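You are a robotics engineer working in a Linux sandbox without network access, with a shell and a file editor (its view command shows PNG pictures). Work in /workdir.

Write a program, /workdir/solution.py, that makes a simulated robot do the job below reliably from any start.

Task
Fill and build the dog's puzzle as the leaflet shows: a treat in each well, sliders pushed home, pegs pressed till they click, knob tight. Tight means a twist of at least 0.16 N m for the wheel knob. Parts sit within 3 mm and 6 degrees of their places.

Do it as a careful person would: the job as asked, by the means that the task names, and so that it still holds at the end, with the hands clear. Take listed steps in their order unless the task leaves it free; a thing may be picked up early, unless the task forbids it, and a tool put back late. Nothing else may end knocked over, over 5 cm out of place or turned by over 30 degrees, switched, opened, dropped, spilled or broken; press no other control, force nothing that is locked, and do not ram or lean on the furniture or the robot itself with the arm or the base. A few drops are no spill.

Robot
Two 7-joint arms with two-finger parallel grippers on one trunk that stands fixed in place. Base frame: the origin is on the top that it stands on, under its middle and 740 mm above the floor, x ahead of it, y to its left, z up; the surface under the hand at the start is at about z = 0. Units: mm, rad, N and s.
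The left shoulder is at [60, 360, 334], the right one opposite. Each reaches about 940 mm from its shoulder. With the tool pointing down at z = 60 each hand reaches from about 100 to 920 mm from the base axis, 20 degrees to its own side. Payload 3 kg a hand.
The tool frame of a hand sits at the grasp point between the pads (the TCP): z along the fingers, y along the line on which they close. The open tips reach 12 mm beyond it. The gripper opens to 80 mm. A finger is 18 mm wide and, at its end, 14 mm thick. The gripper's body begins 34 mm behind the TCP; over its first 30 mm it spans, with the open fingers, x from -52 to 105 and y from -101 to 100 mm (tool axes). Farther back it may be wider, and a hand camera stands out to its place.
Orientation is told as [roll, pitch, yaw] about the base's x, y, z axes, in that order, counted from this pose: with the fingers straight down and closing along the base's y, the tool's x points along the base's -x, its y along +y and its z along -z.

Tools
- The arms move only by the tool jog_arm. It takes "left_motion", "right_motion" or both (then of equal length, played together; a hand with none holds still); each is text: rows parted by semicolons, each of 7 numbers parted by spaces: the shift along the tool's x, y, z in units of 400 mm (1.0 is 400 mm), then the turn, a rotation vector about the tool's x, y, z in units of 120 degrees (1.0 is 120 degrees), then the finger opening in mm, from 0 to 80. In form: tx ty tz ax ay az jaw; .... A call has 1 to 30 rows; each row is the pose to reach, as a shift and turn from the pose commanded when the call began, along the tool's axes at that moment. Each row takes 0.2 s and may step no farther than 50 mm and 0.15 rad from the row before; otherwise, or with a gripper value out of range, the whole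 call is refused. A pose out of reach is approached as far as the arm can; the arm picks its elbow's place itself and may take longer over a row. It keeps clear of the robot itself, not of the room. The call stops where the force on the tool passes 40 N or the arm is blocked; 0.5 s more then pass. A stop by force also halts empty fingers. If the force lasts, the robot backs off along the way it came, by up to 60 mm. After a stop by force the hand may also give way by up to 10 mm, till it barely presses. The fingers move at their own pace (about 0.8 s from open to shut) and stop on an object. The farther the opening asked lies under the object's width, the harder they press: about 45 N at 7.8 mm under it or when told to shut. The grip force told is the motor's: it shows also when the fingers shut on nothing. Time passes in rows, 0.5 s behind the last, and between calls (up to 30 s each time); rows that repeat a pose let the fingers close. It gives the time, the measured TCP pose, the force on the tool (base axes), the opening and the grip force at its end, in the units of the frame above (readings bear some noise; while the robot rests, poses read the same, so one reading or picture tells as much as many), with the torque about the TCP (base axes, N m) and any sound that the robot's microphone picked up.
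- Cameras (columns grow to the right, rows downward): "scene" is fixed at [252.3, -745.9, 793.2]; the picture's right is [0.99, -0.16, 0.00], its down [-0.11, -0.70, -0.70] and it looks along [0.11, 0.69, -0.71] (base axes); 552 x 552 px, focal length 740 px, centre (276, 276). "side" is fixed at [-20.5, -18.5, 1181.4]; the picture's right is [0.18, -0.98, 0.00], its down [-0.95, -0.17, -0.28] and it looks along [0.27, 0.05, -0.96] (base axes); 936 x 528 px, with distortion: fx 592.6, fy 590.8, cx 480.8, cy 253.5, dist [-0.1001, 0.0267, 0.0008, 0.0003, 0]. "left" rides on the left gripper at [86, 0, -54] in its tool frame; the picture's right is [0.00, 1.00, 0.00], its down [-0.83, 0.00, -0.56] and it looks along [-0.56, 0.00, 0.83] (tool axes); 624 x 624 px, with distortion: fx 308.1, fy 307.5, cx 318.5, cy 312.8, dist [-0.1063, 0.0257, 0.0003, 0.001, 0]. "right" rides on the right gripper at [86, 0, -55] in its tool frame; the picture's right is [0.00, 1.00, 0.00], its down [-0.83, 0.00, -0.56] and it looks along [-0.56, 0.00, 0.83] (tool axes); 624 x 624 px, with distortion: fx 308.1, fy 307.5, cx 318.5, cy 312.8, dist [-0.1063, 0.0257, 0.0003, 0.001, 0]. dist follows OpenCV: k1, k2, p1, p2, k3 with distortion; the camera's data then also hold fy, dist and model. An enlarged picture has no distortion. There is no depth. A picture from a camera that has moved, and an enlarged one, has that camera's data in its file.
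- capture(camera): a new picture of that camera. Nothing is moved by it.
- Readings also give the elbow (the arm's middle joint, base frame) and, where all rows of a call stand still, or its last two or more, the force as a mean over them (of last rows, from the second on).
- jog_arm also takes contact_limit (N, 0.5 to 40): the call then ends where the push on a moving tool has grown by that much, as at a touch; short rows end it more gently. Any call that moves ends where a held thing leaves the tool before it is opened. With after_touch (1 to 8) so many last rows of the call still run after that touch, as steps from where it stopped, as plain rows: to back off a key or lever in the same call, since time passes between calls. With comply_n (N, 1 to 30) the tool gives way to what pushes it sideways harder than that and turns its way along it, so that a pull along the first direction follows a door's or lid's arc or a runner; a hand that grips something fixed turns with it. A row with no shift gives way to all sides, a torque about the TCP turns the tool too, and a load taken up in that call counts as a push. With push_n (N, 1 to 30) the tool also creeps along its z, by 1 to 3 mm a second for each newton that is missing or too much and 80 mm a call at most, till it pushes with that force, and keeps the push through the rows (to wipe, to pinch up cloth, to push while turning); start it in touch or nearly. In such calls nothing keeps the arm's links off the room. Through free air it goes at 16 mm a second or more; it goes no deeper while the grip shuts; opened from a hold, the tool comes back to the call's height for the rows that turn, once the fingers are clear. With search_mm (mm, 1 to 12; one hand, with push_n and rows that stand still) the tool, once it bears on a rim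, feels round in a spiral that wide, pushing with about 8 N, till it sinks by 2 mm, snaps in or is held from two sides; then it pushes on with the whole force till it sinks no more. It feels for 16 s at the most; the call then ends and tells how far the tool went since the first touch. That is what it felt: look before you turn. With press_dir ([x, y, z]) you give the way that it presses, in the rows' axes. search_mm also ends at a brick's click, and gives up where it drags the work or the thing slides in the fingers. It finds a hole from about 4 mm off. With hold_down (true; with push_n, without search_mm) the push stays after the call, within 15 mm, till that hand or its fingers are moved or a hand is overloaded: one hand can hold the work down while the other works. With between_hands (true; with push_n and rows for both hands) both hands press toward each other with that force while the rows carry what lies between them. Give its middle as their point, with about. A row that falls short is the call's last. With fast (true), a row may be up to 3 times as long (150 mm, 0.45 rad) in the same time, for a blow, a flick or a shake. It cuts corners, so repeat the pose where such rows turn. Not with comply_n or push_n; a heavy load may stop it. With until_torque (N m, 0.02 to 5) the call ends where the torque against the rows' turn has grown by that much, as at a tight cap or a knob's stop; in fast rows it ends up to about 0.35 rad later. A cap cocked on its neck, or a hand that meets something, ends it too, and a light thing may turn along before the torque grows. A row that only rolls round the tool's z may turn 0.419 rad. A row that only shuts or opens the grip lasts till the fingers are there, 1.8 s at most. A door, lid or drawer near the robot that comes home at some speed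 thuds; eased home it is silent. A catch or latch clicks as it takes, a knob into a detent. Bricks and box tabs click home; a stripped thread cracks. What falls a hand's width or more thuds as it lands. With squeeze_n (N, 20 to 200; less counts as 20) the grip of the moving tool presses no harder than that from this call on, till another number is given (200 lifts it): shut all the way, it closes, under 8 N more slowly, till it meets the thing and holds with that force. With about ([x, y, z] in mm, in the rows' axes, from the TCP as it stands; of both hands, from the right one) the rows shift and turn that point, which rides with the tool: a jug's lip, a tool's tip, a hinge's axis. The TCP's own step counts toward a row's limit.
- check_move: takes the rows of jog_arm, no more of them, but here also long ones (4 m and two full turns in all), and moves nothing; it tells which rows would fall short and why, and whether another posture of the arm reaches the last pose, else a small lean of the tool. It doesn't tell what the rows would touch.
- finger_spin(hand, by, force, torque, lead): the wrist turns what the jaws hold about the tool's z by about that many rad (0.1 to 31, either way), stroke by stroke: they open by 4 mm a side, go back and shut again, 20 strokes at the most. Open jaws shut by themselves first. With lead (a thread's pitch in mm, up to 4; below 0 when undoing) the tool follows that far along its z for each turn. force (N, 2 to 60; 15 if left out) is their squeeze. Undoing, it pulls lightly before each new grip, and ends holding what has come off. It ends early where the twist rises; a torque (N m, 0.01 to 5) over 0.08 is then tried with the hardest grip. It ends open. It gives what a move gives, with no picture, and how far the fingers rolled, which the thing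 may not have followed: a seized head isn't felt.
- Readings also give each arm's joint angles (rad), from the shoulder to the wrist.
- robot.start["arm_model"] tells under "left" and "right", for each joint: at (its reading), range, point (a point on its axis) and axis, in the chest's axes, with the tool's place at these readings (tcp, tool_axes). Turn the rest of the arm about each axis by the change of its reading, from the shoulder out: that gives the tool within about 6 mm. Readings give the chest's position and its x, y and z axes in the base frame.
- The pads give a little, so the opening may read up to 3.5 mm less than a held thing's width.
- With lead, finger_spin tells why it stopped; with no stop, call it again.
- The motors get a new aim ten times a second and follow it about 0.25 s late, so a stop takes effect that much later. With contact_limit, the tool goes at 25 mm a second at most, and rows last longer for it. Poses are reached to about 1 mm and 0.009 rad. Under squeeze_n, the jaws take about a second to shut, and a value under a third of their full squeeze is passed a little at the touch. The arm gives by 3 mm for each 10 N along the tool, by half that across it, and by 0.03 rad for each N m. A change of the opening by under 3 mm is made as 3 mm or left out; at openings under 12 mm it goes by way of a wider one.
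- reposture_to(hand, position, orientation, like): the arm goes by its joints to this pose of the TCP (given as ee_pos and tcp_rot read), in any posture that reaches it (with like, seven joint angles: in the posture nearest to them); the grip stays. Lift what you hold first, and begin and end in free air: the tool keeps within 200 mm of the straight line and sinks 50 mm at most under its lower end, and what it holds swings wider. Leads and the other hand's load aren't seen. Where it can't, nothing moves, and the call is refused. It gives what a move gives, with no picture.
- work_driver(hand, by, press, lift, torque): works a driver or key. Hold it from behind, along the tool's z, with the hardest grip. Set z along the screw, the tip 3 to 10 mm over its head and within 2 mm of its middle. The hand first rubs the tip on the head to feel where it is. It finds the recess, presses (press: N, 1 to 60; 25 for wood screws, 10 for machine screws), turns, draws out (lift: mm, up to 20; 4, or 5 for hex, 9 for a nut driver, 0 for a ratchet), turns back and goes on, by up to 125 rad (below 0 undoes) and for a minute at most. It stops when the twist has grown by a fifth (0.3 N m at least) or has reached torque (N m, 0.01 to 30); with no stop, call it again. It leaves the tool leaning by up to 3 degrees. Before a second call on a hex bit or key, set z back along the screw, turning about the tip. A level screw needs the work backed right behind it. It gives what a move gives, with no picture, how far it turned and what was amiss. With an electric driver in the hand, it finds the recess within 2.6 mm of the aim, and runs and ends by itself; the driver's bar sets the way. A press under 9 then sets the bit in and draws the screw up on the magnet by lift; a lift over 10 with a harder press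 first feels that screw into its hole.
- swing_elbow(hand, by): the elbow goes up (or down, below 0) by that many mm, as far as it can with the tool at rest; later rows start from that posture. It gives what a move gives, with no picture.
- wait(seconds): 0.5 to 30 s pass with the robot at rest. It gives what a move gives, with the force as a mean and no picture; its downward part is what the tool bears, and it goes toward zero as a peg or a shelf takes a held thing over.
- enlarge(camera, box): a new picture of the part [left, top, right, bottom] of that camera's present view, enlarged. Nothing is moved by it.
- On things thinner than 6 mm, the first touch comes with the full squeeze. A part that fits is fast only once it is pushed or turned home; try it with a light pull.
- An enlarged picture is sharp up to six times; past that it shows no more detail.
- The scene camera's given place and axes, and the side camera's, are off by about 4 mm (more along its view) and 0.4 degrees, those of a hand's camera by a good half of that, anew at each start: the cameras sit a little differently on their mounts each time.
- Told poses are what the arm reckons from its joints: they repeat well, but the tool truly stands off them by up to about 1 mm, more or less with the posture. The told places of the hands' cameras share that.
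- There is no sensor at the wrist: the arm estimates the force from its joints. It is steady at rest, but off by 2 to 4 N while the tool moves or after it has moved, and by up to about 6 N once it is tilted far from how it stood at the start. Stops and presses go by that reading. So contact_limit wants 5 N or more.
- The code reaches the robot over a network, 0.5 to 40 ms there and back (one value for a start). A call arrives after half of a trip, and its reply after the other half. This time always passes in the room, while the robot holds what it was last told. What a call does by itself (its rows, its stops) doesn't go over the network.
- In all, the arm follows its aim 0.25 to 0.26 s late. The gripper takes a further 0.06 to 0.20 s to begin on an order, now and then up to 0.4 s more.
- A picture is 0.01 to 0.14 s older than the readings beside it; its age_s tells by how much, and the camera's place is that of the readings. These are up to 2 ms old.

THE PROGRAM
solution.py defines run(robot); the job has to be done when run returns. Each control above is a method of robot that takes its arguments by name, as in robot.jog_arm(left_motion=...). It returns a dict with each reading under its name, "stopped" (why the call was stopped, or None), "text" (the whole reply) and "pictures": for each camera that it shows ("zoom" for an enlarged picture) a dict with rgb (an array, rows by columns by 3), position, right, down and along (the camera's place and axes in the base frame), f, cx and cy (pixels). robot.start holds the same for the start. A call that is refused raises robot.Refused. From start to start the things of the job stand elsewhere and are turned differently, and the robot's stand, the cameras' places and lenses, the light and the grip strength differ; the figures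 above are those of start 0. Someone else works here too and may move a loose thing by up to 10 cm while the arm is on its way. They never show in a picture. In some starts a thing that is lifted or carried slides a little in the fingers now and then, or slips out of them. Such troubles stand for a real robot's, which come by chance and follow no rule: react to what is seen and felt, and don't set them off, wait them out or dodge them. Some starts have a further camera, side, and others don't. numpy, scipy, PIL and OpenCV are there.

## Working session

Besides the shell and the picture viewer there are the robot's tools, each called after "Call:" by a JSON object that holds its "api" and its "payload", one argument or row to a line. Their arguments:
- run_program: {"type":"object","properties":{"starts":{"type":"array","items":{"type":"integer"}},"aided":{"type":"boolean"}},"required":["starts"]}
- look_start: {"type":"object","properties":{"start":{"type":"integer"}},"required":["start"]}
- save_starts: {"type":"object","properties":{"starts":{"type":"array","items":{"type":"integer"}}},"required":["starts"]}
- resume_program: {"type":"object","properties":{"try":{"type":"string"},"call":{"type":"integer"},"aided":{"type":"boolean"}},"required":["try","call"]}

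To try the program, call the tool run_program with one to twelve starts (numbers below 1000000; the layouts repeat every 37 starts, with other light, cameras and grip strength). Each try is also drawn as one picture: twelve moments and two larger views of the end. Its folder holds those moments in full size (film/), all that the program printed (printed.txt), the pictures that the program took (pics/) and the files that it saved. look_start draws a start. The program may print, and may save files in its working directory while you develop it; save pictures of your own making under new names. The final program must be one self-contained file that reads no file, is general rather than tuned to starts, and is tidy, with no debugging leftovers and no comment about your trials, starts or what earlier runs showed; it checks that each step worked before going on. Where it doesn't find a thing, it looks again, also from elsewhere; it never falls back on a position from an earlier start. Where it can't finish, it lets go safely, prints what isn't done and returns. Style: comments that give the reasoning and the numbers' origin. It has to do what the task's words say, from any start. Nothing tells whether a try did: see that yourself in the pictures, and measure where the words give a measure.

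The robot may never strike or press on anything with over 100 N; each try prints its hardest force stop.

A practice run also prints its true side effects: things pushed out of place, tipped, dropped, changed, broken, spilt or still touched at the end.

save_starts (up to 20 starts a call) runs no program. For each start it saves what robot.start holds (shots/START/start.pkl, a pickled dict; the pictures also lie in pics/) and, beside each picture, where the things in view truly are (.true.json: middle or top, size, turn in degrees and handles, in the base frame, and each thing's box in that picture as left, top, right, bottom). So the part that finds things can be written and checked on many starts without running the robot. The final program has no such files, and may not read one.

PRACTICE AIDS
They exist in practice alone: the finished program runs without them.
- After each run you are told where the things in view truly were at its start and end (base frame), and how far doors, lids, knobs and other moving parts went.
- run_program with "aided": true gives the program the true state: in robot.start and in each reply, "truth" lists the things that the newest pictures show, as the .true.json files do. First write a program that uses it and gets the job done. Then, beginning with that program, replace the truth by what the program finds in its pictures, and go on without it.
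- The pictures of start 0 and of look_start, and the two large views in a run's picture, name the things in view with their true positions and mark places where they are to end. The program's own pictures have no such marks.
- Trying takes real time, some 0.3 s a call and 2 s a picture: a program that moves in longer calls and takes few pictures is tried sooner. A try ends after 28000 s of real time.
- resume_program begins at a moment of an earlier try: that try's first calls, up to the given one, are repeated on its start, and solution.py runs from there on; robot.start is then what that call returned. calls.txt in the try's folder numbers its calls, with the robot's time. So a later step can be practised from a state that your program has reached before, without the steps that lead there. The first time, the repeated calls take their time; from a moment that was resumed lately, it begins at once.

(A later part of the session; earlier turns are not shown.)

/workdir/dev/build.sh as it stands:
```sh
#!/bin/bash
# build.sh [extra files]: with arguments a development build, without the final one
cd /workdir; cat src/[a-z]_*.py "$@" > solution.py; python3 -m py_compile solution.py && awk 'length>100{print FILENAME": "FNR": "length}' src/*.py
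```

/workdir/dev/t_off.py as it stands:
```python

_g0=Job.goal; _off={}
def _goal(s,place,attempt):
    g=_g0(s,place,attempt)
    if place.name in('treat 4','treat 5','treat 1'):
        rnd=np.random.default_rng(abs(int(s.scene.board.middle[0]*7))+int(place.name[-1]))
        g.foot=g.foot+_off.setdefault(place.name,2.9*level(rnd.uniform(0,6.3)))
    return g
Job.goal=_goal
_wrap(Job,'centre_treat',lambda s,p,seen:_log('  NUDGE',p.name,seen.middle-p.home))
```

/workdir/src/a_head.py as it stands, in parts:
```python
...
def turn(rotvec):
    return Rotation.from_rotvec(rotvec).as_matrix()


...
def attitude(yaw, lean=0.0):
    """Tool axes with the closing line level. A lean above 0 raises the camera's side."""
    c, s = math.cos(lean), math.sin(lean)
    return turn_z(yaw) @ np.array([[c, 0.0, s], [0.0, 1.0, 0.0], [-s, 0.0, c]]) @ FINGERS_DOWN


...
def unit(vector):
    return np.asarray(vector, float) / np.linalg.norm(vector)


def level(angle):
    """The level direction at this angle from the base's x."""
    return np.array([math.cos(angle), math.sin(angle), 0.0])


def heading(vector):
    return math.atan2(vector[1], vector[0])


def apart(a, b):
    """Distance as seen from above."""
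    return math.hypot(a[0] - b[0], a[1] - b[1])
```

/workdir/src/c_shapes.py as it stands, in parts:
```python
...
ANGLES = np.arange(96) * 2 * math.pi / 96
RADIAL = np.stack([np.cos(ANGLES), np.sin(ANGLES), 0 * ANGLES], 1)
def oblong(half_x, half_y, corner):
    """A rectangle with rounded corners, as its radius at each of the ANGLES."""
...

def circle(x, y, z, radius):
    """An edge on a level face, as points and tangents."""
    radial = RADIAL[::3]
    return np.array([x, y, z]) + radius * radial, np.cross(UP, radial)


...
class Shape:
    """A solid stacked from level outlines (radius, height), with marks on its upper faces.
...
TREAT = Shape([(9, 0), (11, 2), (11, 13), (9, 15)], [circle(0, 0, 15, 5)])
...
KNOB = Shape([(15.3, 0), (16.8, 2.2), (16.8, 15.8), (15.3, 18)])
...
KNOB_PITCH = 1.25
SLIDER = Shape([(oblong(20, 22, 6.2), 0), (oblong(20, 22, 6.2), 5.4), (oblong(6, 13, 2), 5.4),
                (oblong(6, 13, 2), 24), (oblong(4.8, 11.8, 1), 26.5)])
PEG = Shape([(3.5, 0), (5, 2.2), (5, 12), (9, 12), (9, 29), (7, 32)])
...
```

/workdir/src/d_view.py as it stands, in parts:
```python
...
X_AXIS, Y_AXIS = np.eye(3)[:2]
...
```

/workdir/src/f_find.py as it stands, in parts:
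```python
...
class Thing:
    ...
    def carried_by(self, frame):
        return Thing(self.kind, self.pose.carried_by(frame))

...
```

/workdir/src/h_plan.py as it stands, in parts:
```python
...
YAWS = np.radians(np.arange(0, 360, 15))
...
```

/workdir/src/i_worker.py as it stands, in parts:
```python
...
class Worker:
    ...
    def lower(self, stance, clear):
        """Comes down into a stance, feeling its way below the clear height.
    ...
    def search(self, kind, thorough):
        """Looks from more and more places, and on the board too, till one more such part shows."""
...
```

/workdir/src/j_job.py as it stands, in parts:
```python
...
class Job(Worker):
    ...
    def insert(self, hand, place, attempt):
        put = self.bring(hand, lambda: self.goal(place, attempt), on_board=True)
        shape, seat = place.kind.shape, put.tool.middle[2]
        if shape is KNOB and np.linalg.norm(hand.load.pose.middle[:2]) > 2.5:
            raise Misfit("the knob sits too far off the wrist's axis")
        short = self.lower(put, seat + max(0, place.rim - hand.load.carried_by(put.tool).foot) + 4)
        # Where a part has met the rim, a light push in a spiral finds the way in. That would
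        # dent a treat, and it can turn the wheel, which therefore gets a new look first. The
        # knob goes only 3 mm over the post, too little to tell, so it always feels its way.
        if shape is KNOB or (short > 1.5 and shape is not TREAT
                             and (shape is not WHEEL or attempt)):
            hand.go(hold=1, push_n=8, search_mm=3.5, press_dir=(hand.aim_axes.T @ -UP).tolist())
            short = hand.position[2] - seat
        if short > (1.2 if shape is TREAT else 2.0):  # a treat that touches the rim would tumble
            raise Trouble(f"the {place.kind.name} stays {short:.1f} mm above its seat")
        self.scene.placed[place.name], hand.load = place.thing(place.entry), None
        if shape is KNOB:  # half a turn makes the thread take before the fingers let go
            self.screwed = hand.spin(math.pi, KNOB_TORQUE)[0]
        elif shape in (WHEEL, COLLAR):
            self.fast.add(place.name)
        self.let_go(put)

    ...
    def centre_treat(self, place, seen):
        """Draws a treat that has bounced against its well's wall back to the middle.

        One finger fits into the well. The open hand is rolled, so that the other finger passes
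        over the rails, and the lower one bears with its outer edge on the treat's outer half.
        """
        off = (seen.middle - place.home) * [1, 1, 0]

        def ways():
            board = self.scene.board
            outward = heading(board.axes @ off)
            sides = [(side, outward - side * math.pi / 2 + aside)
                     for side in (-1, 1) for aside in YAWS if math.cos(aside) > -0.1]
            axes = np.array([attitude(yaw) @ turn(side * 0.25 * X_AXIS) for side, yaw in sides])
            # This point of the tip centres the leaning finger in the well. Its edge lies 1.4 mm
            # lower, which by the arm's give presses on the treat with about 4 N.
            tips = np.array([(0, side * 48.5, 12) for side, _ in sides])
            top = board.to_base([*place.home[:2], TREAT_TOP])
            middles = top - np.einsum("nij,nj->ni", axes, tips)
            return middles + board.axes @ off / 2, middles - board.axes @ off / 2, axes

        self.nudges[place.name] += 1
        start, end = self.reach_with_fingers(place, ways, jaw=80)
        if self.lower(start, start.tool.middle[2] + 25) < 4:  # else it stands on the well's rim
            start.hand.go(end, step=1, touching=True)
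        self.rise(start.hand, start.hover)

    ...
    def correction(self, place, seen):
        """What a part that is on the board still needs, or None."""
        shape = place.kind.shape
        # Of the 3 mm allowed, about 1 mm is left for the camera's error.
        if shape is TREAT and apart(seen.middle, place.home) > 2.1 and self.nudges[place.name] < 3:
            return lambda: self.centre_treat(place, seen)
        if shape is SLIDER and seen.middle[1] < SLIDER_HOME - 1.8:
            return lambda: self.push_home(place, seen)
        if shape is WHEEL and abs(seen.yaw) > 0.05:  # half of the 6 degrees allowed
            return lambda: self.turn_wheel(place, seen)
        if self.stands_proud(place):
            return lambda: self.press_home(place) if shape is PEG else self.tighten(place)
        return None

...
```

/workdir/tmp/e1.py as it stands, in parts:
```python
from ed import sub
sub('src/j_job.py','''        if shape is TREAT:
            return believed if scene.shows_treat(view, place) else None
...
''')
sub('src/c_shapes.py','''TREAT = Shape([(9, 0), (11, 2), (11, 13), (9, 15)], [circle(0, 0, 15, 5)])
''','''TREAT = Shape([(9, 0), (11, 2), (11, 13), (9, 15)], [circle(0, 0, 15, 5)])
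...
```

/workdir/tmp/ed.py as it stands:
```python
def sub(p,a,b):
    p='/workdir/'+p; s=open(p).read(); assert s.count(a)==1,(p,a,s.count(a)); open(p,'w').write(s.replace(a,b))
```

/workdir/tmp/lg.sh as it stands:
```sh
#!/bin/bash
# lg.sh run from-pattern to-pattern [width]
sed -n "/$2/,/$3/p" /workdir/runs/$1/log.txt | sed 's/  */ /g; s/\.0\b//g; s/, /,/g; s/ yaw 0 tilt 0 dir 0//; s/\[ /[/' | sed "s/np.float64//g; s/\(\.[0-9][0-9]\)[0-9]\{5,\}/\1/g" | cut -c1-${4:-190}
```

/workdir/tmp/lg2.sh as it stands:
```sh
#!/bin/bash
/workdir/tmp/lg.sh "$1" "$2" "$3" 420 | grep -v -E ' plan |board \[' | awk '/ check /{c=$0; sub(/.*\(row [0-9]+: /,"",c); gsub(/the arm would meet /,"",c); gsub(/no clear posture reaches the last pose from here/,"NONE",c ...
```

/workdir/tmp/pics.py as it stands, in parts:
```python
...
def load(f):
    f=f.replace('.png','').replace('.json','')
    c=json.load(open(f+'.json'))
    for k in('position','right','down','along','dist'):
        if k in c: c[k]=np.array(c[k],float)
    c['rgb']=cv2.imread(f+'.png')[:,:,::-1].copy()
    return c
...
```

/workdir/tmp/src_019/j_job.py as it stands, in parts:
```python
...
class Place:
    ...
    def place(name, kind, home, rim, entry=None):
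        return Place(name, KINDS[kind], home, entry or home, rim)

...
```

```bash
cd /workdir/tmp; python - <<'E'
from ed import sub
sub('src/c_shapes.py','''def circle(x, y, z, radius):''','''def octagon(half_x, half_y, cut):
    """A rectangle with its corners cut off, as its radius at each of the ANGLES."""
    x, y = np.abs(RADIAL[:, :2]).T
    return 1 / np.max([x / half_x, y / half_y, (x + y) / (half_x + half_y - cut)], 0)


def circle(x, y, z, radius):''')
sub('src/c_shapes.py','''SLIDER = Shape([(oblong(20, 22, 6.2), 0), (oblong(20, 22, 6.2), 5.4), (oblong(6, 13, 2), 5.4),
                (oblong(6, 13, 2), 24), (oblong(4.8, 11.8, 1), 26.5)])''','''SLIDER = Shape([(octagon(20, 22, 3.4), 0), (octagon(20, 22, 3.4), 5.4), (oblong(7, 13, 3), 5.4),
                (oblong(7, 13, 3), 24.6), (oblong(5.8, 11.8, 1.8), 26.3)])''')
sub('src/j_job.py','''        short = self.lower(put, seat + max(0, place.rim - hand.load.carried_by(put.tool).foot) + 4)
''','''        short = self.lower(put, seat + max(0, place.rim - hand.load.carried_by(put.tool).foot) + 4)
        # A treat that touches the rim would tumble. A slider may hang a few degrees askew, yet
        # be well down between its 6.5 mm rails.
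        allowed = 1.2 if shape is TREAT else 3.2 if shape is SLIDER else 2.0
''')
sub('src/j_job.py','''        if shape is KNOB or (short > 1.5 and shape is not TREAT
''','''        if shape is KNOB or (short > allowed - 0.5 and shape is not TREAT
''')
sub('src/j_job.py','''        if short > (1.2 if shape is TREAT else 2.0):  # a treat that touches the rim would tumble
''','''        if short > allowed:
''')
E
cd ..; for s in 395 396 397 398 399 400 401 403; do echo "-- $s"; grep -E 'NUDGE|inspect v.* treat [145] |no hand' runs/038_start$s/log.txt | python3 -c "
import sys,re
W={'1':(0,71),'4':(-118,62),'5':(118,62)}
for l in sys.stdin:
    m=re.search(r'treat (\d) -> \[(.*?), (.*?),',l)
    print(f't{m[1]}({float(m[2])-W[m[1]][0]:.1f},{float(m[3])-W[m[1]][1]:.1f})' if m else 'N'+l.split('treat')[1][1] if 'NUDGE' in l else 'X',end=' ')
print()"; done; tmp/lg2.sh 038_start395 'NUDGE treat 4' '==== treat 5' | head -20;  tmp/lg2.sh 038_start400 'NUDGE treat 1' '==== treat 2' | head -30; tmp/lg2.sh 038_start400 'NUDGE treat 5' '==== treat 6' | head -20
```

```text
-- 395
t1(-0.1,-3.0) N1 t1(0.1,-0.4) t4(0.6,3.7) N4 X t4(0.7,4.0) N4 X t4(0.6,4.0) N4 X t4(0.8,4.1) t5(2.4,0.4) N5 t5(0.7,-0.1) 
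-- 396
t1(-1.9,-3.2) N1 t1(0.6,0.2) t4(1.7,2.6) N4 t4(0.1,0.0) t5(1.3,-2.5) N5 t5(0.1,-0.7) 
-- 397
t1(-0.9,2.3) N1 t1(-0.6,0.3) t4(3.0,-0.8) N4 t4(1.3,0.7) t5(2.2,1.3) N5 t5(1.2,0.2) 
-- 398
t1(1.5,0.5) t4(-3.2,1.1) N4 t4(-0.1,-0.8) t5(-2.4,1.8) N5 t5(0.5,0.7) 
-- 399
t1(-2.6,-1.4) N1 t1(-1.9,0.1) t4(-0.3,-2.9) N4 t4(0.9,-0.4) t5(2.8,-0.7) N5 t5(0.6,-0.4) 
-- 400
t1(2.6,-2.7) N1 X t1(2.7,-2.7) N1 t1(0.2,-0.7) t4(1.9,-1.5) N4 t4(0.6,0.3) t5(-3.4,-0.4) N5 X t5(-4.0,-0.4) N5 X t5(-3.5,-0.7) N5 t5(0.1,1.0) 
-- 401
t1(1.8,-1.5) N1 t1(-0.6,-0.7) t4(-2.5,-1.8) N4 t4(0.2,-0.2) t5(2.2,-2.1) N5 t5(1.4,-2.5) N5 t5(0.6,-0.2) 
-- 403
t1(-3.0,0.2) N1 t1(1.0,0.6) t4(1.0,-2.8) N4 t4(-0.1,-0.5) t5(-1.0,-3.2) N5 t5(-0.8,0.2) 
[119.2] NUDGE treat 4 [0.6,3.7,7.5]
treat 4: no hand reaches the treat 4
[120.3] ==== treat 4 attempt 1 call 106
[120.3] inspect v50 treat 4 -> [-117.3,66,16] [([-116.8,65.3,16],175.1,0)]
[120.3] NUDGE treat 4 [0.7,4,7.5]
treat 4: no hand reaches the treat 4
[123.5] ==== treat 4 attempt 2 call 108
[127.3] approach right [122.8,9.7,56.5] yaw 30 lean 17 hover 116.52 cost 1.44 ok
[127.3] inspect v51 treat 4 -> [-117.4,66,16] [([-116.4,66.1,16],174.6,0)]
[127.3] NUDGE treat 4 [0.6,4,7.5]
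treat 4: no hand reaches the treat 4
[128.5] ==== treat 4 attempt 3 call 111
[128.5] inspect v52 treat 4 -> [-117.2,66.1,16] [([-116.6,66.3,16],174.6,0)]
[128.5] ==== treat 5 attempt 0 call 112
[56] NUDGE treat 1 [2.6,-2.7,7.5]
treat 1: no hand reaches the treat 1
[57.3] ==== treat 1 attempt 1 call 53
[57.3] inspect v32 treat 1 -> [2.7,68.3,16] [([1.2,68.3,16],306.2,0)]
[57.3] NUDGE treat 1 [2.7,-2.7,7.5]
[58.9] approach left [378.6,-231.4,47.1] yaw -74 lean 0 hover 107.13 cost 2.1 ok
[62] lower left err [0.3,-0.5,1.6] F [1,-2.9,4]
[64.9] inspect v34 treat 1 -> [0.2,70.3,16] yaw -0 tilt 0 dir 0 [([-0.1,69.9,16],306.2,0)]
[64.9] ==== treat 2 attempt 0 call 61
[153.4] NUDGE treat 5 [-3.4,-0.4,7.5]
[153.4] approach left [240.3,-307.3,47.1] yaw -158 lean 0 hover 107.13 cost 6 REFUSED :: the other arm; short by 47 mm and 0.332 rad; another posture of the arm reaches the last p
[153.4] approach left [206.9,-225.8,47.1] yaw -158 lean -0 hover 107.13 cost 6 REFUSED :: the other arm; short by 51 mm and 0.349 rad; another posture of the arm reaches the last p
treat 5: no hand reaches the treat 5
[155.3] ==== treat 5 attempt 1 call 131
[155.3] inspect v57 treat 5 -> [114,61.6,16] yaw -0 tilt 0 dir 0 [([113.4,62,16],262.3,0)]
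[155.3] NUDGE treat 5 [-4,-0.4,7.5]
[155.3] approach left [239.3,-307.6,47.1] yaw -159 lean -0 hover 107.13 cost 6 REFUSED :: the other arm; short by 51 mm and 0.367 rad; another posture of the arm reaches the last p
[155.3] approach left [207.6,-225.5,47.1] yaw -159 lean 0 hover 107.13 cost 6 REFUSED :: the other arm; short by 47 mm and 0.332 rad; another posture of the arm reaches the last p
treat 5: no hand reaches the treat 5
[160.2] ==== treat 5 attempt 2 call 134 :: the other arm; short by 10 mm and 0 rad; another posture of the arm reaches the last pose)
[161.7] call swing_elbow left {'by': 30.96} at [319.7,689.4,349.9] F [1,-2.7,0.5] q3 -0.37
[165.2] approach left [221.6,-267.3,57.4] yaw 30 lean 34 hover 117.39 cost 1.74 ok
[165.2] inspect v58 treat 5 -> [114.5,61.3,16] yaw -0 tilt 0 dir 0 [([113.3,61.4,16],262.2,0)]
[165.2] NUDGE treat 5 [-3.5,-0.7,7.5]
[165.2] approach left [243.4,-306.2,47.1] yaw -153 lean -0 hover 107.13 cost 6 REFUSED :: the other arm; short by 4 mm and 0 rad; another posture of the arm reaches the last pose)
[168.7] approach left [203.1,-227.9,47.1] yaw -153 lean 0 hover 107.13 cost 6 ok
[171.7] lower left err [0.5,0.2,1.1] F [2,-0.8,3.1]
[174] call jog_arm left {} left hand out of reach,approached as far as the arm can: row 2 (row 2: the arm would meet the other arm; short by 4 mm and 
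[174] inspect v60 treat 5 -> [118.1,63,16] [([117.2,63.3,16],262.3,0)]
```

```bash
cd /workdir/tmp; python - <<'E'
from ed import sub
sub('src/j_job.py','''        One finger fits into the well. The open hand is rolled, so that the other finger passes
        over the rails, and the lower one bears with its outer edge on the treat's outer half.
        """
        off = (seen.middle - place.home) * [1, 1, 0]

        def ways():
            board = self.scene.board
            outward = heading(board.axes @ off)
            sides = [(side, outward - side * math.pi / 2 + aside)
                     for side in (-1, 1) for aside in YAWS if math.cos(aside) > -0.1]
            axes = np.array([attitude(yaw) @ turn(side * 0.25 * X_AXIS) for side, yaw in sides])
''','''        One finger fits into the well. The open hand is rolled, so that the other finger passes
        over the rails and the lower one bears with its outer edge. On the treat's leading side
        that edge would tip it, so those directions are left out.
        """
        off = (seen.middle - place.home) * [1, 1, 0]

        def ways():
            board = self.scene.board
            sides = [(side, board.yaw + yaw) for side in (-1, 1) for yaw in YAWS
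                     if level(yaw + side * math.pi / 2) @ unit(off) > -0.75]
            axes = np.array([attitude(yaw) @ turn(side * 0.25 * X_AXIS) for side, yaw in sides])
''')
sub('src/j_job.py','''        if shape is TREAT and apart(seen.middle, place.home) > 2.1 and self.nudges[place.name] < 3:
            return lambda: self.centre_treat(place, seen)
''','''        if shape is TREAT and apart(seen.middle, place.home) > 2.1:
            if self.nudges[place.name] < 4:
                return lambda: self.centre_treat(place, seen)
            print(f"{place.name}: it lies in its well, but stays off the middle")
''')
E
cd ..; dev/build.sh dev/wrap.py dev/t_off.py
```

```text
(no output)
```

Call:
{"api": "run_program", "payload": {
  "starts": [404,406,376,370,375,379,387,394,402],
  "aided": true
}}

```text
start 404: the program ran to its end; ended at 697 s after 560 calls; force stops 0; side effects: none; picture: runs/039_start404/film.png
truly, at the start (base frame, mm): puzzle board middle [388.0, 170.0, 37.0], turned -90.0 degrees; round dog treat middle [371.0, 622.0, 8.0], turned 78.0 degrees; round dog treat middle [176.0, 190.0, 8.0], turned -153.0 degrees; round dog treat middle [552.0, 240.0, 8.0], turned -149.0 degrees; round dog treat middle [335.0, 565.0, 16.0], turned -44.0 degrees; round dog treat middle [552.0, 353.0, 8.0], turned -81.0 degrees; round dog treat middle [360.0, 442.0, 16.0], turned 2.0 degrees; round dog treat middle [205.0, 321.0, 8.0], turned -144.0 degrees; round dog treat middle [407.0, 412.0, 8.0], turned 50.0 degrees; window wheel middle [566.0, 484.0, 11.0], turned 24.0 degrees; wheel collar middle [566.0, 661.0, 5.0], turned 53.0 degrees; puzzle slider middle [464.0, -213.0, 14.0], turned 111.0 degrees; puzzle slider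 middle [113.0, -182.0, 14.0], turned 75.0 degrees; red cone middle [361.0, -205.0, 21.0], turned -62.0 degrees; yellow cone middle [211.0, 133.0, 21.0], turned -4.0 degrees; blue cone middle [241.0, 6.0, 21.0], turned 166.0 degrees
truly, at the end (base frame, mm): puzzle board middle [387.0, 170.0, 37.0], turned -90.0 degrees; round dog treat middle [410.0, 144.0, 16.0], turned 17.0 degrees; round dog treat middle [322.0, 170.0, 16.0], turned -168.0 degrees; round dog treat middle [411.0, 197.0, 16.0], turned -164.0 degrees; round dog treat middle [449.0, 289.0, 16.0], turned -87.0 degrees; round dog treat middle [458.0, 170.0, 16.0], turned -96.0 degrees; round dog treat middle [322.0, 224.0, 16.0], turned -117.0 degrees; round dog treat middle [323.0, 117.0, 16.0], turned 141.0 degrees; round dog treat middle [448.0, 53.0, 16.0], turned 5.0 degrees; window wheel middle [427.0, 170.0, 42.0], turned -91.0 degrees; wheel collar middle [427.0, 170.0, 58.0], turned -6.0 degrees; puzzle slider middle [450.0, 288.0, 45.0], turned 90.0 degrees; puzzle slider middle [448.0, 52.0, 45.0], turned 90.0 degrees; red cone middle [322.0, 225.0, 45.0], turned -17.0 degrees; yellow cone middle [323.0, 170.0, 45.0], turned -19.0 degrees; blue cone middle [323.0, 117.0, 45.0], turned -179.0 degrees
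The puzzle is filled and built.
 t 697.3

start 406: the program ran to its end; ended at 750 s after 604 calls; force stops 0; side effects: none; picture: runs/039_start406/film.png
truly, at the start (base frame, mm): puzzle board middle [422.0, -51.0, 37.0], turned -74.0 degrees; round dog treat middle [172.0, 203.0, 8.0], turned 106.0 degrees; round dog treat middle [245.0, 311.0, 11.0], turned 88.0 degrees; round dog treat middle [451.0, 340.0, 8.0], turned 64.0 degrees; round dog treat middle [578.0, 367.0, 8.0], turned 90.0 degrees; round dog treat middle [226.0, 156.0, 8.0], turned 25.0 degrees; round dog treat middle [212.0, 407.0, 8.0], turned 94.0 degrees; round dog treat middle [363.0, 408.0, 16.0], turned -22.0 degrees; round dog treat middle [207.0, 274.0, 8.0], turned -53.0 degrees; window wheel middle [499.0, 225.0, 11.0], turned -37.0 degrees; wheel collar middle [407.0, 488.0, 5.0], turned -8.0 degrees; puzzle slider middle [205.0, -64.0, 14.0], turned 31.0 degrees; puzzle slider middle [224.0, -299.0, 14.0], turned 29.0 degrees; red cone middle [321.0, -400.0, 21.0], turned 179.0 degrees; yellow cone middle [418.0, -281.0, 21.0], turned 26.0 degrees; blue cone middle [638.0, -343.0, 21.0], turned -32.0 degrees
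truly, at the end (base frame, mm): puzzle board middle [421.0, -53.0, 37.0], turned -74.0 degrees; round dog treat middle [451.0, 77.0, 16.0], turned 86.0 degrees; round dog treat middle [375.0, -122.0, 16.0], turned 49.0 degrees; round dog treat middle [437.0, -20.0, 16.0], turned 4.0 degrees; round dog treat middle [490.0, -33.0, 16.0], turned 82.0 degrees; round dog treat middle [452.0, -72.0, 16.0], turned -19.0 degrees; round dog treat middle [346.0, -18.0, 16.0], turned 33.0 degrees; round dog treat middle [512.0, -152.0, 16.0], turned -81.0 degrees; round dog treat middle [360.0, -70.0, 16.0], turned -99.0 degrees; window wheel middle [460.0, -42.0, 42.0], turned -76.0 degrees; wheel collar middle [460.0, -42.0, 58.0], turned -83.0 degrees; puzzle slider middle [450.0, 78.0, 45.0], turned 106.0 degrees; puzzle slider middle [514.0, -150.0, 45.0], turned -75.0 degrees; red cone middle [345.0, -18.0, 45.0], turned -158.0 degrees; yellow cone middle [360.0, -70.0, 45.0], turned 39.0 degrees; blue cone middle [374.0, -122.0, 45.0], turned 2.0 degrees
treat 1: the treat is no longer where it was seen
treat 8: the treat slipped out of the fingers
wheel: the wheel stays 41.8 mm above its seat
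The puzzle is filled and built.
 t 749.6

start 376: the program ran to its end; ended at 697 s after 560 calls; force stops 1, the hardest at 40 N; side effects: none; picture: runs/039_start376/film.png
truly, at the start (base frame, mm): puzzle board middle [388.0, 70.0, 37.0], turned -90.0 degrees; round dog treat middle [325.0, 361.0, 16.0], turned 22.0 degrees; round dog treat middle [218.0, 375.0, 8.0], turned 18.0 degrees; round dog treat middle [540.0, 472.0, 8.0], turned 0.0 degrees; round dog treat middle [456.0, 305.0, 8.0], turned -104.0 degrees; round dog treat middle [198.0, 186.0, 8.0], turned -55.0 degrees; round dog treat middle [530.0, 529.0, 8.0], turned 10.0 degrees; round dog treat middle [558.0, 24.0, 8.0], turned -110.0 degrees; round dog treat middle [210.0, 116.0, 8.0], turned -8.0 degrees; window wheel middle [633.0, 409.0, 11.0], turned -168.0 degrees; wheel collar middle [535.0, 75.0, 5.0], turned -146.0 degrees; puzzle slider middle [203.0, -25.0, 14.0], turned -21.0 degrees; puzzle slider middle [278.0, -180.0, 14.0], turned 93.0 degrees; red cone middle [384.0, -344.0, 21.0], turned -120.0 degrees; yellow cone middle [79.0, -205.0, 21.0], turned 22.0 degrees; blue cone middle [572.0, -44.0, 21.0], turned 106.0 degrees
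truly, at the end (base frame, mm): puzzle board middle [385.0, 71.0, 37.0], turned -90.0 degrees; round dog treat middle [447.0, -48.0, 16.0], turned -20.0 degrees; round dog treat middle [320.0, 16.0, 16.0], turned 79.0 degrees; round dog treat middle [409.0, 44.0, 16.0], turned -2.0 degrees; round dog treat middle [455.0, 70.0, 16.0], turned -106.0 degrees; round dog treat middle [321.0, 72.0, 16.0], turned -99.0 degrees; round dog treat middle [446.0, 190.0, 16.0], turned -97.0 degrees; round dog treat middle [321.0, 124.0, 16.0], turned 55.0 degrees; window wheel middle [424.0, 71.0, 42.0], turned -90.0 degrees; wheel collar middle [424.0, 71.0, 58.0], turned -161.0 degrees; puzzle slider middle [448.0, 188.0, 45.0], turned -90.0 degrees; puzzle slider middle [446.0, -47.0, 45.0], turned 90.0 degrees; red cone middle [320.0, 125.0, 45.0], turned -90.0 degrees; yellow cone middle [321.0, 71.0, 45.0], turned 68.0 degrees; blue cone middle [321.0, 16.0, 45.0], turned 137.0 degrees; wheel knob middle [425.0, 71.0, 72.0], turned 51.0 degrees
first slider: the slider is no longer where it was seen
The puzzle is filled and built.
 t 696.6

start 370: the program ran to its end; ended at 738 s after 577 calls; force stops 1, the hardest at 40 N; side effects: none; picture: runs/039_start370/film.png
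truly, at the start (base frame, mm): puzzle board middle [388.0, 20.0, 37.0], turned -90.0 degrees; round dog treat middle [565.0, 263.0, 8.0], turned 44.0 degrees; round dog treat middle [369.0, 200.0, 11.0], turned -3.0 degrees; round dog treat middle [570.0, 72.0, 8.0], turned 163.0 degrees; round dog treat middle [138.0, 262.0, 8.0], turned -97.0 degrees; round dog treat middle [184.0, 343.0, 8.0], turned -36.0 degrees; round dog treat middle [479.0, 378.0, 8.0], turned -174.0 degrees; round dog treat middle [214.0, 102.0, 8.0], turned 12.0 degrees; round dog treat middle [234.0, 54.0, 8.0], turned 79.0 degrees; window wheel middle [479.0, 261.0, 11.0], turned -86.0 degrees; wheel collar middle [575.0, 531.0, 5.0], turned -65.0 degrees; puzzle slider middle [537.0, -69.0, 14.0], turned -169.0 degrees; puzzle slider middle [378.0, -194.0, 14.0], turned 78.0 degrees; red cone middle [555.0, -332.0, 21.0], turned 95.0 degrees; yellow cone middle [538.0, -207.0, 21.0], turned 9.0 degrees; blue cone middle [296.0, -319.0, 21.0], turned 71.0 degrees
truly, at the end (base frame, mm): puzzle board middle [385.0, 21.0, 37.0], turned -90.0 degrees; round dog treat middle [409.0, -5.0, 16.0], turned -45.0 degrees; round dog treat middle [321.0, -32.0, 16.0], turned 72.0 degrees; round dog treat middle [409.0, 48.0, 16.0], turned 135.0 degrees; round dog treat middle [456.0, 21.0, 16.0], turned 171.0 degrees; round dog treat middle [449.0, -97.0, 16.0], turned -33.0 degrees; round dog treat middle [446.0, 139.0, 16.0], turned 48.0 degrees; window wheel middle [425.0, 21.0, 42.0], turned -90.0 degrees; wheel collar middle [425.0, 22.0, 58.0], turned -155.0 degrees; puzzle slider middle [447.0, 140.0, 45.0], turned -90.0 degrees; puzzle slider middle [449.0, -97.0, 45.0], turned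 91.0 degrees; red cone middle [321.0, 74.0, 45.0], turned -175.0 degrees; yellow cone middle [321.0, 21.0, 45.0], turned 54.0 degrees; blue cone middle [321.0, -34.0, 45.0], turned 86.0 degrees; wheel knob middle [425.0, 21.0, 72.0], turned -56.0 degrees; stop peg middle [378.0, -97.0, 35.0], turned -45.0 degrees
The puzzle is filled and built.
 t 737.7

start 375: the program ran to its end; ended at 703 s after 569 calls; force stops 0; side effects: none; picture: runs/039_start375/film.png
truly, at the start (base frame, mm): puzzle board middle [334.0, -189.0, 37.0], turned -2.0 degrees; round dog treat middle [330.0, 188.0, 16.0], turned 17.0 degrees; round dog treat middle [311.0, 45.0, 8.0], turned 105.0 degrees; round dog treat middle [560.0, -49.0, 8.0], turned 176.0 degrees; round dog treat middle [229.0, 222.0, 8.0], turned -152.0 degrees; round dog treat middle [253.0, -8.0, 8.0], turned 0.0 degrees; round dog treat middle [403.0, -31.0, 8.0], turned 144.0 degrees; round dog treat middle [574.0, 112.0, 8.0], turned 75.0 degrees; round dog treat middle [121.0, 127.0, 8.0], turned -88.0 degrees; window wheel middle [463.0, 59.0, 11.0], turned -97.0 degrees; wheel collar middle [510.0, -50.0, 5.0], turned -90.0 degrees; puzzle slider middle [391.0, -478.0, 14.0], turned 77.0 degrees; puzzle slider middle [570.0, -316.0, 14.0], turned -163.0 degrees; red cone middle [174.0, -509.0, 21.0], turned 103.0 degrees; yellow cone middle [442.0, -540.0, 21.0], turned 101.0 degrees; blue cone middle [277.0, -381.0, 21.0], turned -39.0 degrees
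truly, at the end (base frame, mm): puzzle board middle [333.0, -187.0, 37.0], turned -1.0 degrees; round dog treat middle [278.0, -250.0, 16.0], turned 47.0 degrees; round dog treat middle [333.0, -116.0, 16.0], turned 91.0 degrees; round dog treat middle [215.0, -123.0, 16.0], turned 147.0 degrees; round dog treat middle [306.0, -162.0, 16.0], turned 16.0 degrees; round dog treat middle [332.0, -251.0, 16.0], turned -102.0 degrees; window wheel middle [333.0, -147.0, 42.0], turned -2.0 degrees; wheel collar middle [334.0, -148.0, 58.0], turned -120.0 degrees; puzzle slider middle [216.0, -122.0, 45.0], turned -1.0 degrees; puzzle slider middle [453.0, -127.0, 45.0], turned 179.0 degrees; red cone middle [277.0, -250.0, 45.0], turned 117.0 degrees; yellow cone middle [331.0, -251.0, 45.0], turned 146.0 degrees; blue cone middle [386.0, -253.0, 45.0], turned -9.0 degrees; wheel knob middle [334.0, -147.0, 72.0], turned -140.0 degrees; stop peg middle [451.0, -198.0, 36.0], turned -70.0 degrees; stop peg middle [215.0, -192.0, 36.0], turned 59.0 degrees
yellow cone: the yellow cone is no longer where it was seen
The puzzle is filled and built.
 t 703.1

start 379: the program ran to its end; ended at 700 s after 563 calls; force stops 3, the hardest at 41 N; side effects: none; picture: runs/039_start379/film.png
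truly, at the start (base frame, mm): puzzle board middle [326.0, 163.0, 37.0], turned 179.0 degrees; round dog treat middle [281.0, 431.0, 16.0], turned -79.0 degrees; round dog treat middle [405.0, 619.0, 8.0], turned 10.0 degrees; round dog treat middle [393.0, 501.0, 8.0], turned -24.0 degrees; round dog treat middle [425.0, 705.0, 8.0], turned 89.0 degrees; round dog treat middle [561.0, 399.0, 8.0], turned 117.0 degrees; round dog treat middle [546.0, 286.0, 8.0], turned -52.0 degrees; round dog treat middle [595.0, 140.0, 8.0], turned 172.0 degrees; round dog treat middle [362.0, 387.0, 11.0], turned 176.0 degrees; window wheel middle [463.0, 415.0, 11.0], turned -93.0 degrees; wheel collar middle [555.0, 636.0, 5.0], turned 129.0 degrees; puzzle slider middle [382.0, -109.0, 14.0], turned 164.0 degrees; puzzle slider middle [172.0, -220.0, 14.0], turned 122.0 degrees; red cone middle [272.0, -136.0, 21.0], turned -176.0 degrees; yellow cone middle [232.0, -52.0, 21.0], turned -51.0 degrees; blue cone middle [320.0, -230.0, 21.0], turned 39.0 degrees
truly, at the end (base frame, mm): puzzle board middle [319.0, 178.0, 37.0], turned 178.0 degrees; round dog treat middle [269.0, 243.0, 16.0], turned -65.0 degrees; round dog treat middle [317.0, 106.0, 16.0], turned -82.0 degrees; round dog treat middle [376.0, 240.0, 16.0], turned -72.0 degrees; round dog treat middle [436.0, 112.0, 16.0], turned 18.0 degrees; round dog treat middle [323.0, 241.0, 16.0], turned 137.0 degrees; round dog treat middle [200.0, 119.0, 16.0], turned 5.0 degrees; round dog treat middle [347.0, 153.0, 16.0], turned -176.0 degrees; round dog treat middle [293.0, 154.0, 16.0], turned -134.0 degrees; window wheel middle [319.0, 138.0, 42.0], turned 178.0 degrees; wheel collar middle [318.0,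 137.0, 58.0], turned 69.0 degrees; puzzle slider middle [434.0, 111.0, 45.0], turned 178.0 degrees; puzzle slider middle [199.0, 120.0, 45.0], turned -2.0 degrees; red cone middle [375.0, 240.0, 45.0], turned -132.0 degrees; yellow cone middle [322.0, 242.0, 45.0], turned -36.0 degrees; blue cone middle [268.0, 243.0, 45.0], turned 69.0 degrees
knob: the left arm met something while it untwisted
The puzzle is filled and built.
 t 699.7

start 387: the program ran to its end; ended at 748 s after 577 calls; force stops 0; side effects: none; picture: runs/039_start387/film.png
truly, at the start (base frame, mm): puzzle board middle [274.0, -168.0, 37.0], turned -176.0 degrees; round dog treat middle [202.0, 368.0, 8.0], turned -2.0 degrees; round dog treat middle [316.0, 363.0, 8.0], turned -34.0 degrees; round dog treat middle [538.0, 334.0, 8.0], turned 88.0 degrees; round dog treat middle [351.0, 49.0, 8.0], turned 118.0 degrees; round dog treat middle [356.0, 430.0, 8.0], turned 153.0 degrees; round dog treat middle [179.0, 300.0, 16.0], turned -162.0 degrees; round dog treat middle [395.0, 163.0, 11.0], turned 21.0 degrees; round dog treat middle [220.0, 94.0, 11.0], turned -179.0 degrees; window wheel middle [467.0, 56.0, 11.0], turned -95.0 degrees; wheel collar middle [401.0, 145.0, 5.0], turned -117.0 degrees; puzzle slider middle [284.0, -344.0, 14.0], turned -104.0 degrees; puzzle slider middle [512.0, -157.0, 14.0], turned 156.0 degrees; red cone middle [652.0, -383.0, 21.0], turned 137.0 degrees; yellow cone middle [543.0, -328.0, 21.0], turned -6.0 degrees; blue cone middle [321.0, -410.0, 21.0], turned 156.0 degrees
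truly, at the end (base frame, mm): puzzle board middle [273.0, -167.0, 37.0], turned -176.0 degrees; round dog treat middle [267.0, -104.0, 16.0], turned -47.0 degrees; round dog treat middle [394.0, -221.0, 16.0], turned -47.0 degrees; round dog treat middle [278.0, -238.0, 16.0], turned 29.0 degrees; round dog treat middle [301.0, -189.0, 16.0], turned 146.0 degrees; round dog treat middle [246.0, -193.0, 16.0], turned -71.0 degrees; round dog treat middle [322.0, -99.0, 16.0], turned 80.0 degrees; round dog treat middle [163.0, -237.0, 16.0], turned 115.0 degrees; round dog treat middle [213.0, -108.0, 16.0], turned 153.0 degrees; window wheel middle [275.0, -208.0, 42.0], turned -176.0 degrees; wheel collar middle [275.0, -207.0, 58.0], turned -146.0 degrees; puzzle slider middle [159.0, -238.0, 45.0], turned -176.0 degrees; puzzle slider middle [395.0, -221.0, 45.0], turned -176.0 degrees; red cone middle [322.0, -100.0, 45.0], turned 167.0 degrees; yellow cone middle [268.0, -103.0, 45.0], turned -96.0 degrees; blue cone middle [214.0, -107.0, 45.0], turned -128.0 degrees
treat 5: no hand reaches the treat 5
treat 5: no hand reaches the treat 5
treat 5: no hand reaches the treat 5
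treat 5: no hand reaches the treat 5
treat 5: it lies in its well, but stays off the middle
The puzzle is filled and built.
 t 748.0

start 394: the program ran to its end; ended at 705 s after 559 calls; force stops 0; side effects: none; picture: runs/039_start394/film.png
truly, at the start (base frame, mm): puzzle board middle [248.0, -25.0, 37.0], turned -3.0 degrees; round dog treat middle [230.0, 147.0, 8.0], turned 30.0 degrees; round dog treat middle [367.0, 385.0, 11.0], turned 20.0 degrees; round dog treat middle [540.0, 254.0, 8.0], turned 89.0 degrees; round dog treat middle [236.0, 282.0, 16.0], turned -107.0 degrees; round dog treat middle [567.0, 113.0, 8.0], turned 177.0 degrees; round dog treat middle [310.0, 439.0, 11.0], turned -27.0 degrees; round dog treat middle [579.0, 242.0, 8.0], turned -93.0 degrees; round dog treat middle [437.0, -53.0, 8.0], turned 97.0 degrees; window wheel middle [441.0, 254.0, 11.0], turned -98.0 degrees; wheel collar middle [449.0, 423.0, 5.0], turned -115.0 degrees; puzzle slider middle [280.0, -321.0, 14.0], turned -137.0 degrees; puzzle slider middle [434.0, -444.0, 14.0], turned 178.0 degrees; red cone middle [387.0, -286.0, 21.0], turned 73.0 degrees; yellow cone middle [335.0, -493.0, 21.0], turned 29.0 degrees; blue cone middle [392.0, -193.0, 21.0], turned 19.0 degrees
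truly, at the end (base frame, mm): puzzle board middle [248.0, -24.0, 37.0], turned -3.0 degrees; round dog treat middle [252.0, 48.0, 16.0], turned 15.0 degrees; round dog treat middle [192.0, -84.0, 16.0], turned 14.0 degrees; round dog treat middle [134.0, 43.0, 16.0], turned 87.0 degrees; round dog treat middle [298.0, -91.0, 16.0], turned -123.0 degrees; round dog treat middle [223.0, 2.0, 16.0], turned -169.0 degrees; round dog treat middle [246.0, -88.0, 16.0], turned -145.0 degrees; round dog treat middle [371.0, 31.0, 16.0], turned -121.0 degrees; round dog treat middle [276.0, -2.0, 16.0], turned 98.0 degrees; window wheel middle [250.0, 15.0, 42.0], turned -3.0 degrees; wheel collar middle [251.0, 15.0, 58.0], turned 171.0 degrees; puzzle slider middle [134.0, 45.0, 45.0], turned 176.0 degrees; puzzle slider middle [370.0, 31.0, 45.0], turned 176.0 degrees; red cone middle [191.0, -85.0, 45.0], turned 74.0 degrees; yellow cone middle [245.0, -88.0, 45.0], turned 104.0 degrees; blue cone middle [299.0, -91.0, 45.0], turned 19.0 degrees
wheel: the wheel slipped out of the fingers
second peg: the fingers stopped at 0 mm, not on the peg
The puzzle is filled and built.
 t 704.7

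start 402: the program ran to its end; ended at 692 s after 539 calls; force stops 2, the hardest at 40 N; side effects: none; picture: runs/039_start402/film.png
truly, at the start (base frame, mm): puzzle board middle [246.0, -2.0, 37.0], turned -6.0 degrees; round dog treat middle [390.0, 434.0, 8.0], turned 179.0 degrees; round dog treat middle [650.0, 284.0, 8.0], turned 127.0 degrees; round dog treat middle [239.0, 455.0, 8.0], turned -136.0 degrees; round dog treat middle [483.0, 111.0, 8.0], turned -170.0 degrees; round dog treat middle [504.0, 456.0, 8.0], turned 14.0 degrees; round dog treat middle [305.0, 455.0, 8.0], turned -35.0 degrees; round dog treat middle [302.0, 220.0, 16.0], turned -50.0 degrees; round dog treat middle [481.0, 8.0, 8.0], turned 120.0 degrees; window wheel middle [466.0, 206.0, 11.0], turned -94.0 degrees; wheel collar middle [592.0, 288.0, 5.0], turned -88.0 degrees; puzzle slider middle [305.0, -211.0, 14.0], turned -54.0 degrees; puzzle slider middle [494.0, -172.0, 14.0], turned -123.0 degrees; red cone middle [187.0, -321.0, 21.0], turned 84.0 degrees; yellow cone middle [309.0, -297.0, 21.0], turned -41.0 degrees; blue cone middle [257.0, -427.0, 21.0], turned -52.0 degrees
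truly, at the end (base frame, mm): puzzle board middle [245.0, 6.0, 37.0], turned -6.0 degrees; round dog treat middle [185.0, -54.0, 16.0], turned 165.0 degrees; round dog treat middle [239.0, -59.0, 16.0], turned 98.0 degrees; round dog treat middle [292.0, -64.0, 16.0], turned 30.0 degrees; round dog treat middle [273.0, 27.0, 16.0], turned -154.0 degrees; round dog treat middle [133.0, 78.0, 16.0], turned 27.0 degrees; round dog treat middle [252.0, 75.0, 16.0], turned -51.0 degrees; round dog treat middle [220.0, 32.0, 16.0], turned 135.0 degrees; window wheel middle [249.0, 45.0, 42.0], turned -5.0 degrees; wheel collar middle [249.0, 45.0, 58.0], turned -134.0 degrees; puzzle slider middle [368.0, 56.0, 45.0], turned -6.0 degrees; puzzle slider middle [134.0, 78.0, 45.0], turned -5.0 degrees; red cone middle [185.0, -53.0, 45.0], turned 9.0 degrees; yellow cone middle [239.0, -58.0, 45.0], turned -21.0 degrees; blue cone middle [292.0, -64.0, 45.0], turned -7.0 degrees; wheel knob middle [249.0, 46.0, 72.0], turned 19.0 degrees
blue cone: the fingers stopped at 0 mm, not on the blue cone
The puzzle is filled and built.
 t 692.1
```

```bash
cd /workdir; tmp/lg.sh 039_start379 '==== knob attempt 0' '==== first slider' 330 | grep -v -E ' plan ' | cut -c1-330 | head -50; grep -c snap runs/039_start*/log.txt; grep -h -i 'passed 40\|over 40\|40 N' runs/039_start379/log.txt runs/039_start402/log.txt | cut -c1-260
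```

```text
[246.7] ==== knob attempt 0 call 217
[249.2] approach left [528.7,534.5,17] yaw 45 lean -0 hover 77 cost 0.16 ok q [-0.8,0.4,0.4,2.4,-0.3,0.4,0.7]
[249.2] locate v86 knob [528.7,534.5,9] -> [528.5,535.3,9] 0.86 0.98 [] 0.1s
[252.2] lower left err [-0,-0.2,0.6] F [0.4,-2.5,0.3]
[254.9] grip knob gap 31.8 load [0.1,0,8.4] 
[256.9] approach left [324.5,123.2,87.9] yaw -0 lean -0 hover 147.9 cost 0.72 ok q [-0.1,-0.3,1,2.8,0.5,0.5,0.4]
[256.9] board [87] [324.7,161] 179.29 score 0.77 moved [-0.3,-2.1] [([326,163,37],179,0)]
[256.9] load v88 [0.5,0,9] change [0.5,0,0.6] [-0,-0,0] score [0.85,0.86,0.86] base [324.7,123.6,137.4] yaw -44.9 tilt 0 dir -112 []
[259.6] call jog_arm left {'contact_limit': 8} stopped in row 2 (left hand): the force on the tool changed by as much as was asked; the commanded pose now lies on the row's line,as far along as the tool got at [324.6,120.8,90.6] F [0,-1,-0.2] q3 1.1
[259.6] lower left err [-0.1,-0.2,2.1] F [0,-1,-0.2]
[269.8] call jog_arm left {'push_n': 8,'search_mm': 3.5,'press_dir': [-0.00,0.00,0.99]} the left tool went since the first touch: [-6.8,3.7,-5] | stopped in row 2 (left hand): the force on the tool passed its limit at 41 N (the readings are from after the stop); the commanded pose is now the measured one at [318,124.7,85.6] F [0
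[276.4] call finger_spin left {'by': 3.14,'force': 15,'torque': 0.25,'lead': 1.25} stopped: the force on the tool passed its limit at 40 N (the readings are from after the stop); the commanded pose is now the measured one | fingers rolled: 2.356 | strokes: 2 at [316.8,138.8,78.6] F [-0.2,-0.2,2.3] q3 1.29
[278.3] board [89] [318.4,180.1] 177.67 score 0.75 moved [-6.3,19.1] [([319,179,37],178,0)]
[278.3] inspect v89 knob -> [-1.2,40.9,79.5] yaw -0 tilt 0 dir 0 0.87 [-1.2,40.9,79.5] yaw -0 tilt 0 dir 0 []
[280.4] call swing_elbow left {'by': 51.46} at [316.6,138.3,148.6] F [0,-1.7,-1.6] q3 2.53
[282.6] untwist left [-1.7,0.3,2.4,2.5,-0.3,0.9,-2]
[283.9] call reposture_to left {'position': [471.11,12.80,441.16],'orientation': [0.28,0.15,-2.83]} at [471.1,13,441.2] F [-0.6,-0.6,-1] q3 2.36
[285.1] call reposture_to left {'position': [527.65,13.73,624.14],'orientation': [0.59,0.27,-2.68]} at [527.7,14,624.2] F [0.2,-1.3,0.9] q3 2.36
[286.5] call reposture_to left {'position': [540.98,61.15,809.38],'orientation': [0.92,0.35,-2.51]} at [540.4,61.3,809.1] F [1.3,0.3,-0.9] q3 2.38
[287.9] call reposture_to left {'position': [634.24,109.64,726.57],'orientation': [0.81,0.24,-2.44]} at [634.7,109.5,726.6] F [-0.3,-1.2,3.5] q3 1.97
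[289.3] call reposture_to left {'position': [705.80,156.04,630.39],'orientation': [0.67,0.18,-2.36]} at [706.2,156.5,629.9] F [-1.4,-0.5,2.6] q3 1.58
[290.6] call reposture_to left {'position': [754.29,206.39,536.09],'orientation': [0.52,0.17,-2.27]} at [754.6,205.6,536.4] F [1.1,-0.3,-0.1] q3 1.16
[292] call reposture_to left {'position': [782.41,264.42,458.25],'orientation': [0.37,0.21,-2.19]} at [782.9,264.2,458.3] F [0.4,-1.1,-0.7] q3 0.77
[293.3] call reposture_to left {'position': [794.80,330.30,408.89],'orientation': [0.25,0.29,-2.12]} stopped (left hand): the force on the tool passed its limit at 40 N (the readings are from after the stop); the commanded pose is now the measured one at [793,310.2,420.9] F [0.2,-1.9,-0.2] q3 0.51
knob: the left arm met something while it untwisted
[293.3] ==== knob attempt 1 call 246
[296.7] approach left [316.8,140.2,111.2] yaw -60 lean 17 hover 171.25 cost 0.3 ok q [0,-0.3,0.8,2.7,0.1,0.9,-0.4]
[296.7] board [91] [318.1,178.7] 177.67 score 0.89 moved [-0.3,-1.4] [([319,179,37],178,0)]
[296.7] inspect v91 knob -> [0,39.2,79.5] 0.81 [0,39.2,79.5] yaw 0 tilt 0 dir 0 []
[303.2] approach right [316.5,138.7,83.2] yaw 120 lean -0 hover 143.2 cost 0.7 ok q [0.8,0.3,0.3,2.2,-0.2,0.7,-0.9]
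[303.2] board [93] [319,179] 177.66 score 0.75 moved [0.9,0.3] [([319,179,37],178,0)]
[306.2] lower right err [-0.4,0.2,-0.2] F [1,0.8,-0.8]
[337.7] call finger_spin right {'by': 7.5,'force': 15,'torque': 0.25,'lead': 1.25} fingers rolled: 7.505 | strokes: 4 at [316.8,138.3,81.6] F [1.6,2.3,-0.1] q3 0.11
[368.5] call finger_spin right {'by': 7.5,'force': 15,'torque': 0.25,'lead': 1.25} fingers rolled: 7.505 | strokes: 4 at [317.9,138.3,80.2] F [0.2,1.4,-1.2] q3 -0.1
[407.9] call finger_spin right {'by': 7.5,'force': 15,'torque': 0.25,'lead': 1.25} fingers rolled: 7.505 | strokes: 4 at [317.2,138.7,78.1] F [0.8,0.3,-3.1] q3 0.18
[438.6] call finger_spin right {'by': 7.5,'force': 15,'torque': 0.25,'lead': 1.25} fingers rolled: 7.505 | strokes: 4 at [317.3,138.4,77.1] F [0.4,-0.4,1.4] q3 -0.01
[474.9] call finger_spin right {'by': 7.5,'force': 15,'torque': 0.25,'lead': 1.25} fingers rolled: 4.782 | strokes: 5 | stopped: the twist at the wrist rose to the torque asked for at [317.2,138.9,75.4] F [-1.1,0.4,-0.5] q3 0.19
[476.7] board [94] [318.6,177.6] 177.73 score 0.64 moved [-0.4,-1.4] [([319,179,37],178,0)]
[476.7] inspect v94 knob -> [0.1,39.4,70.9] yaw -0 tilt 0 dir 0 0.87 [0.1,39.4,70.9] yaw -0 tilt 0 dir 0 []
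[476.7] ==== first slider attempt 0 call 264
[685.9] ==== knob attempt 0 call 452
[685.9] board [162] [317.9,177.2] 178.05 score 0.8 moved [-1,-0.2] [([319,178,37],178,0)]
[685.9] inspect v162 knob -> [-0.2,40.4,70.9] yaw -0 tilt 0 dir 0 0.83 [-0.2,40.4,70.9] yaw -0 tilt 0 dir 0 []
[685.9] ==== first slider attempt 0 call 454
runs/039_start370/log.txt:2
runs/039_start375/log.txt:2
runs/039_start376/log.txt:2
runs/039_start379/log.txt:2
runs/039_start387/log.txt:2
runs/039_start394/log.txt:2
runs/039_start402/log.txt:2
runs/039_start404/log.txt:2
runs/039_start406/log.txt:2
[ 276.4]       call finger_spin left {'by': 3.141592653589793, 'force': 15, 'torque': 0.25, 'lead': 1.25} stopped: the force on the tool passed its limit at 40 N (the readings are from after the stop); the commanded pose is now the measured one | fingers rolle
[ 293.3]       call reposture_to left {'position': [794.8011953203869, 330.3029342449912, 408.8980813464591], 'orientation': [0.2532447978102921, 0.2964740138319293, -2.1216626225030595]} stopped (left hand): the force on the tool passed its limit at 40 N (the
[ 538.4]       call jog_arm left {} heard: snap | stopped in row 2 (left hand): the force on the tool passed its limit at 40 N (the readings are from after the stop); the commanded pose is now the measured one at [123.3, 7.1, 65.6] F [-1.6, 0.8, 1.9] q3 0.15
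[ 576.8]       call jog_arm right {} heard: snap | stopped in row 2 (right hand): the force on the tool passed its limit at 40 N (the readings are from after the stop); the commanded pose is now the measured one at [361.6, -16.9, 63.4] F [-2.1, -1.1, 7.4] q3 -
```

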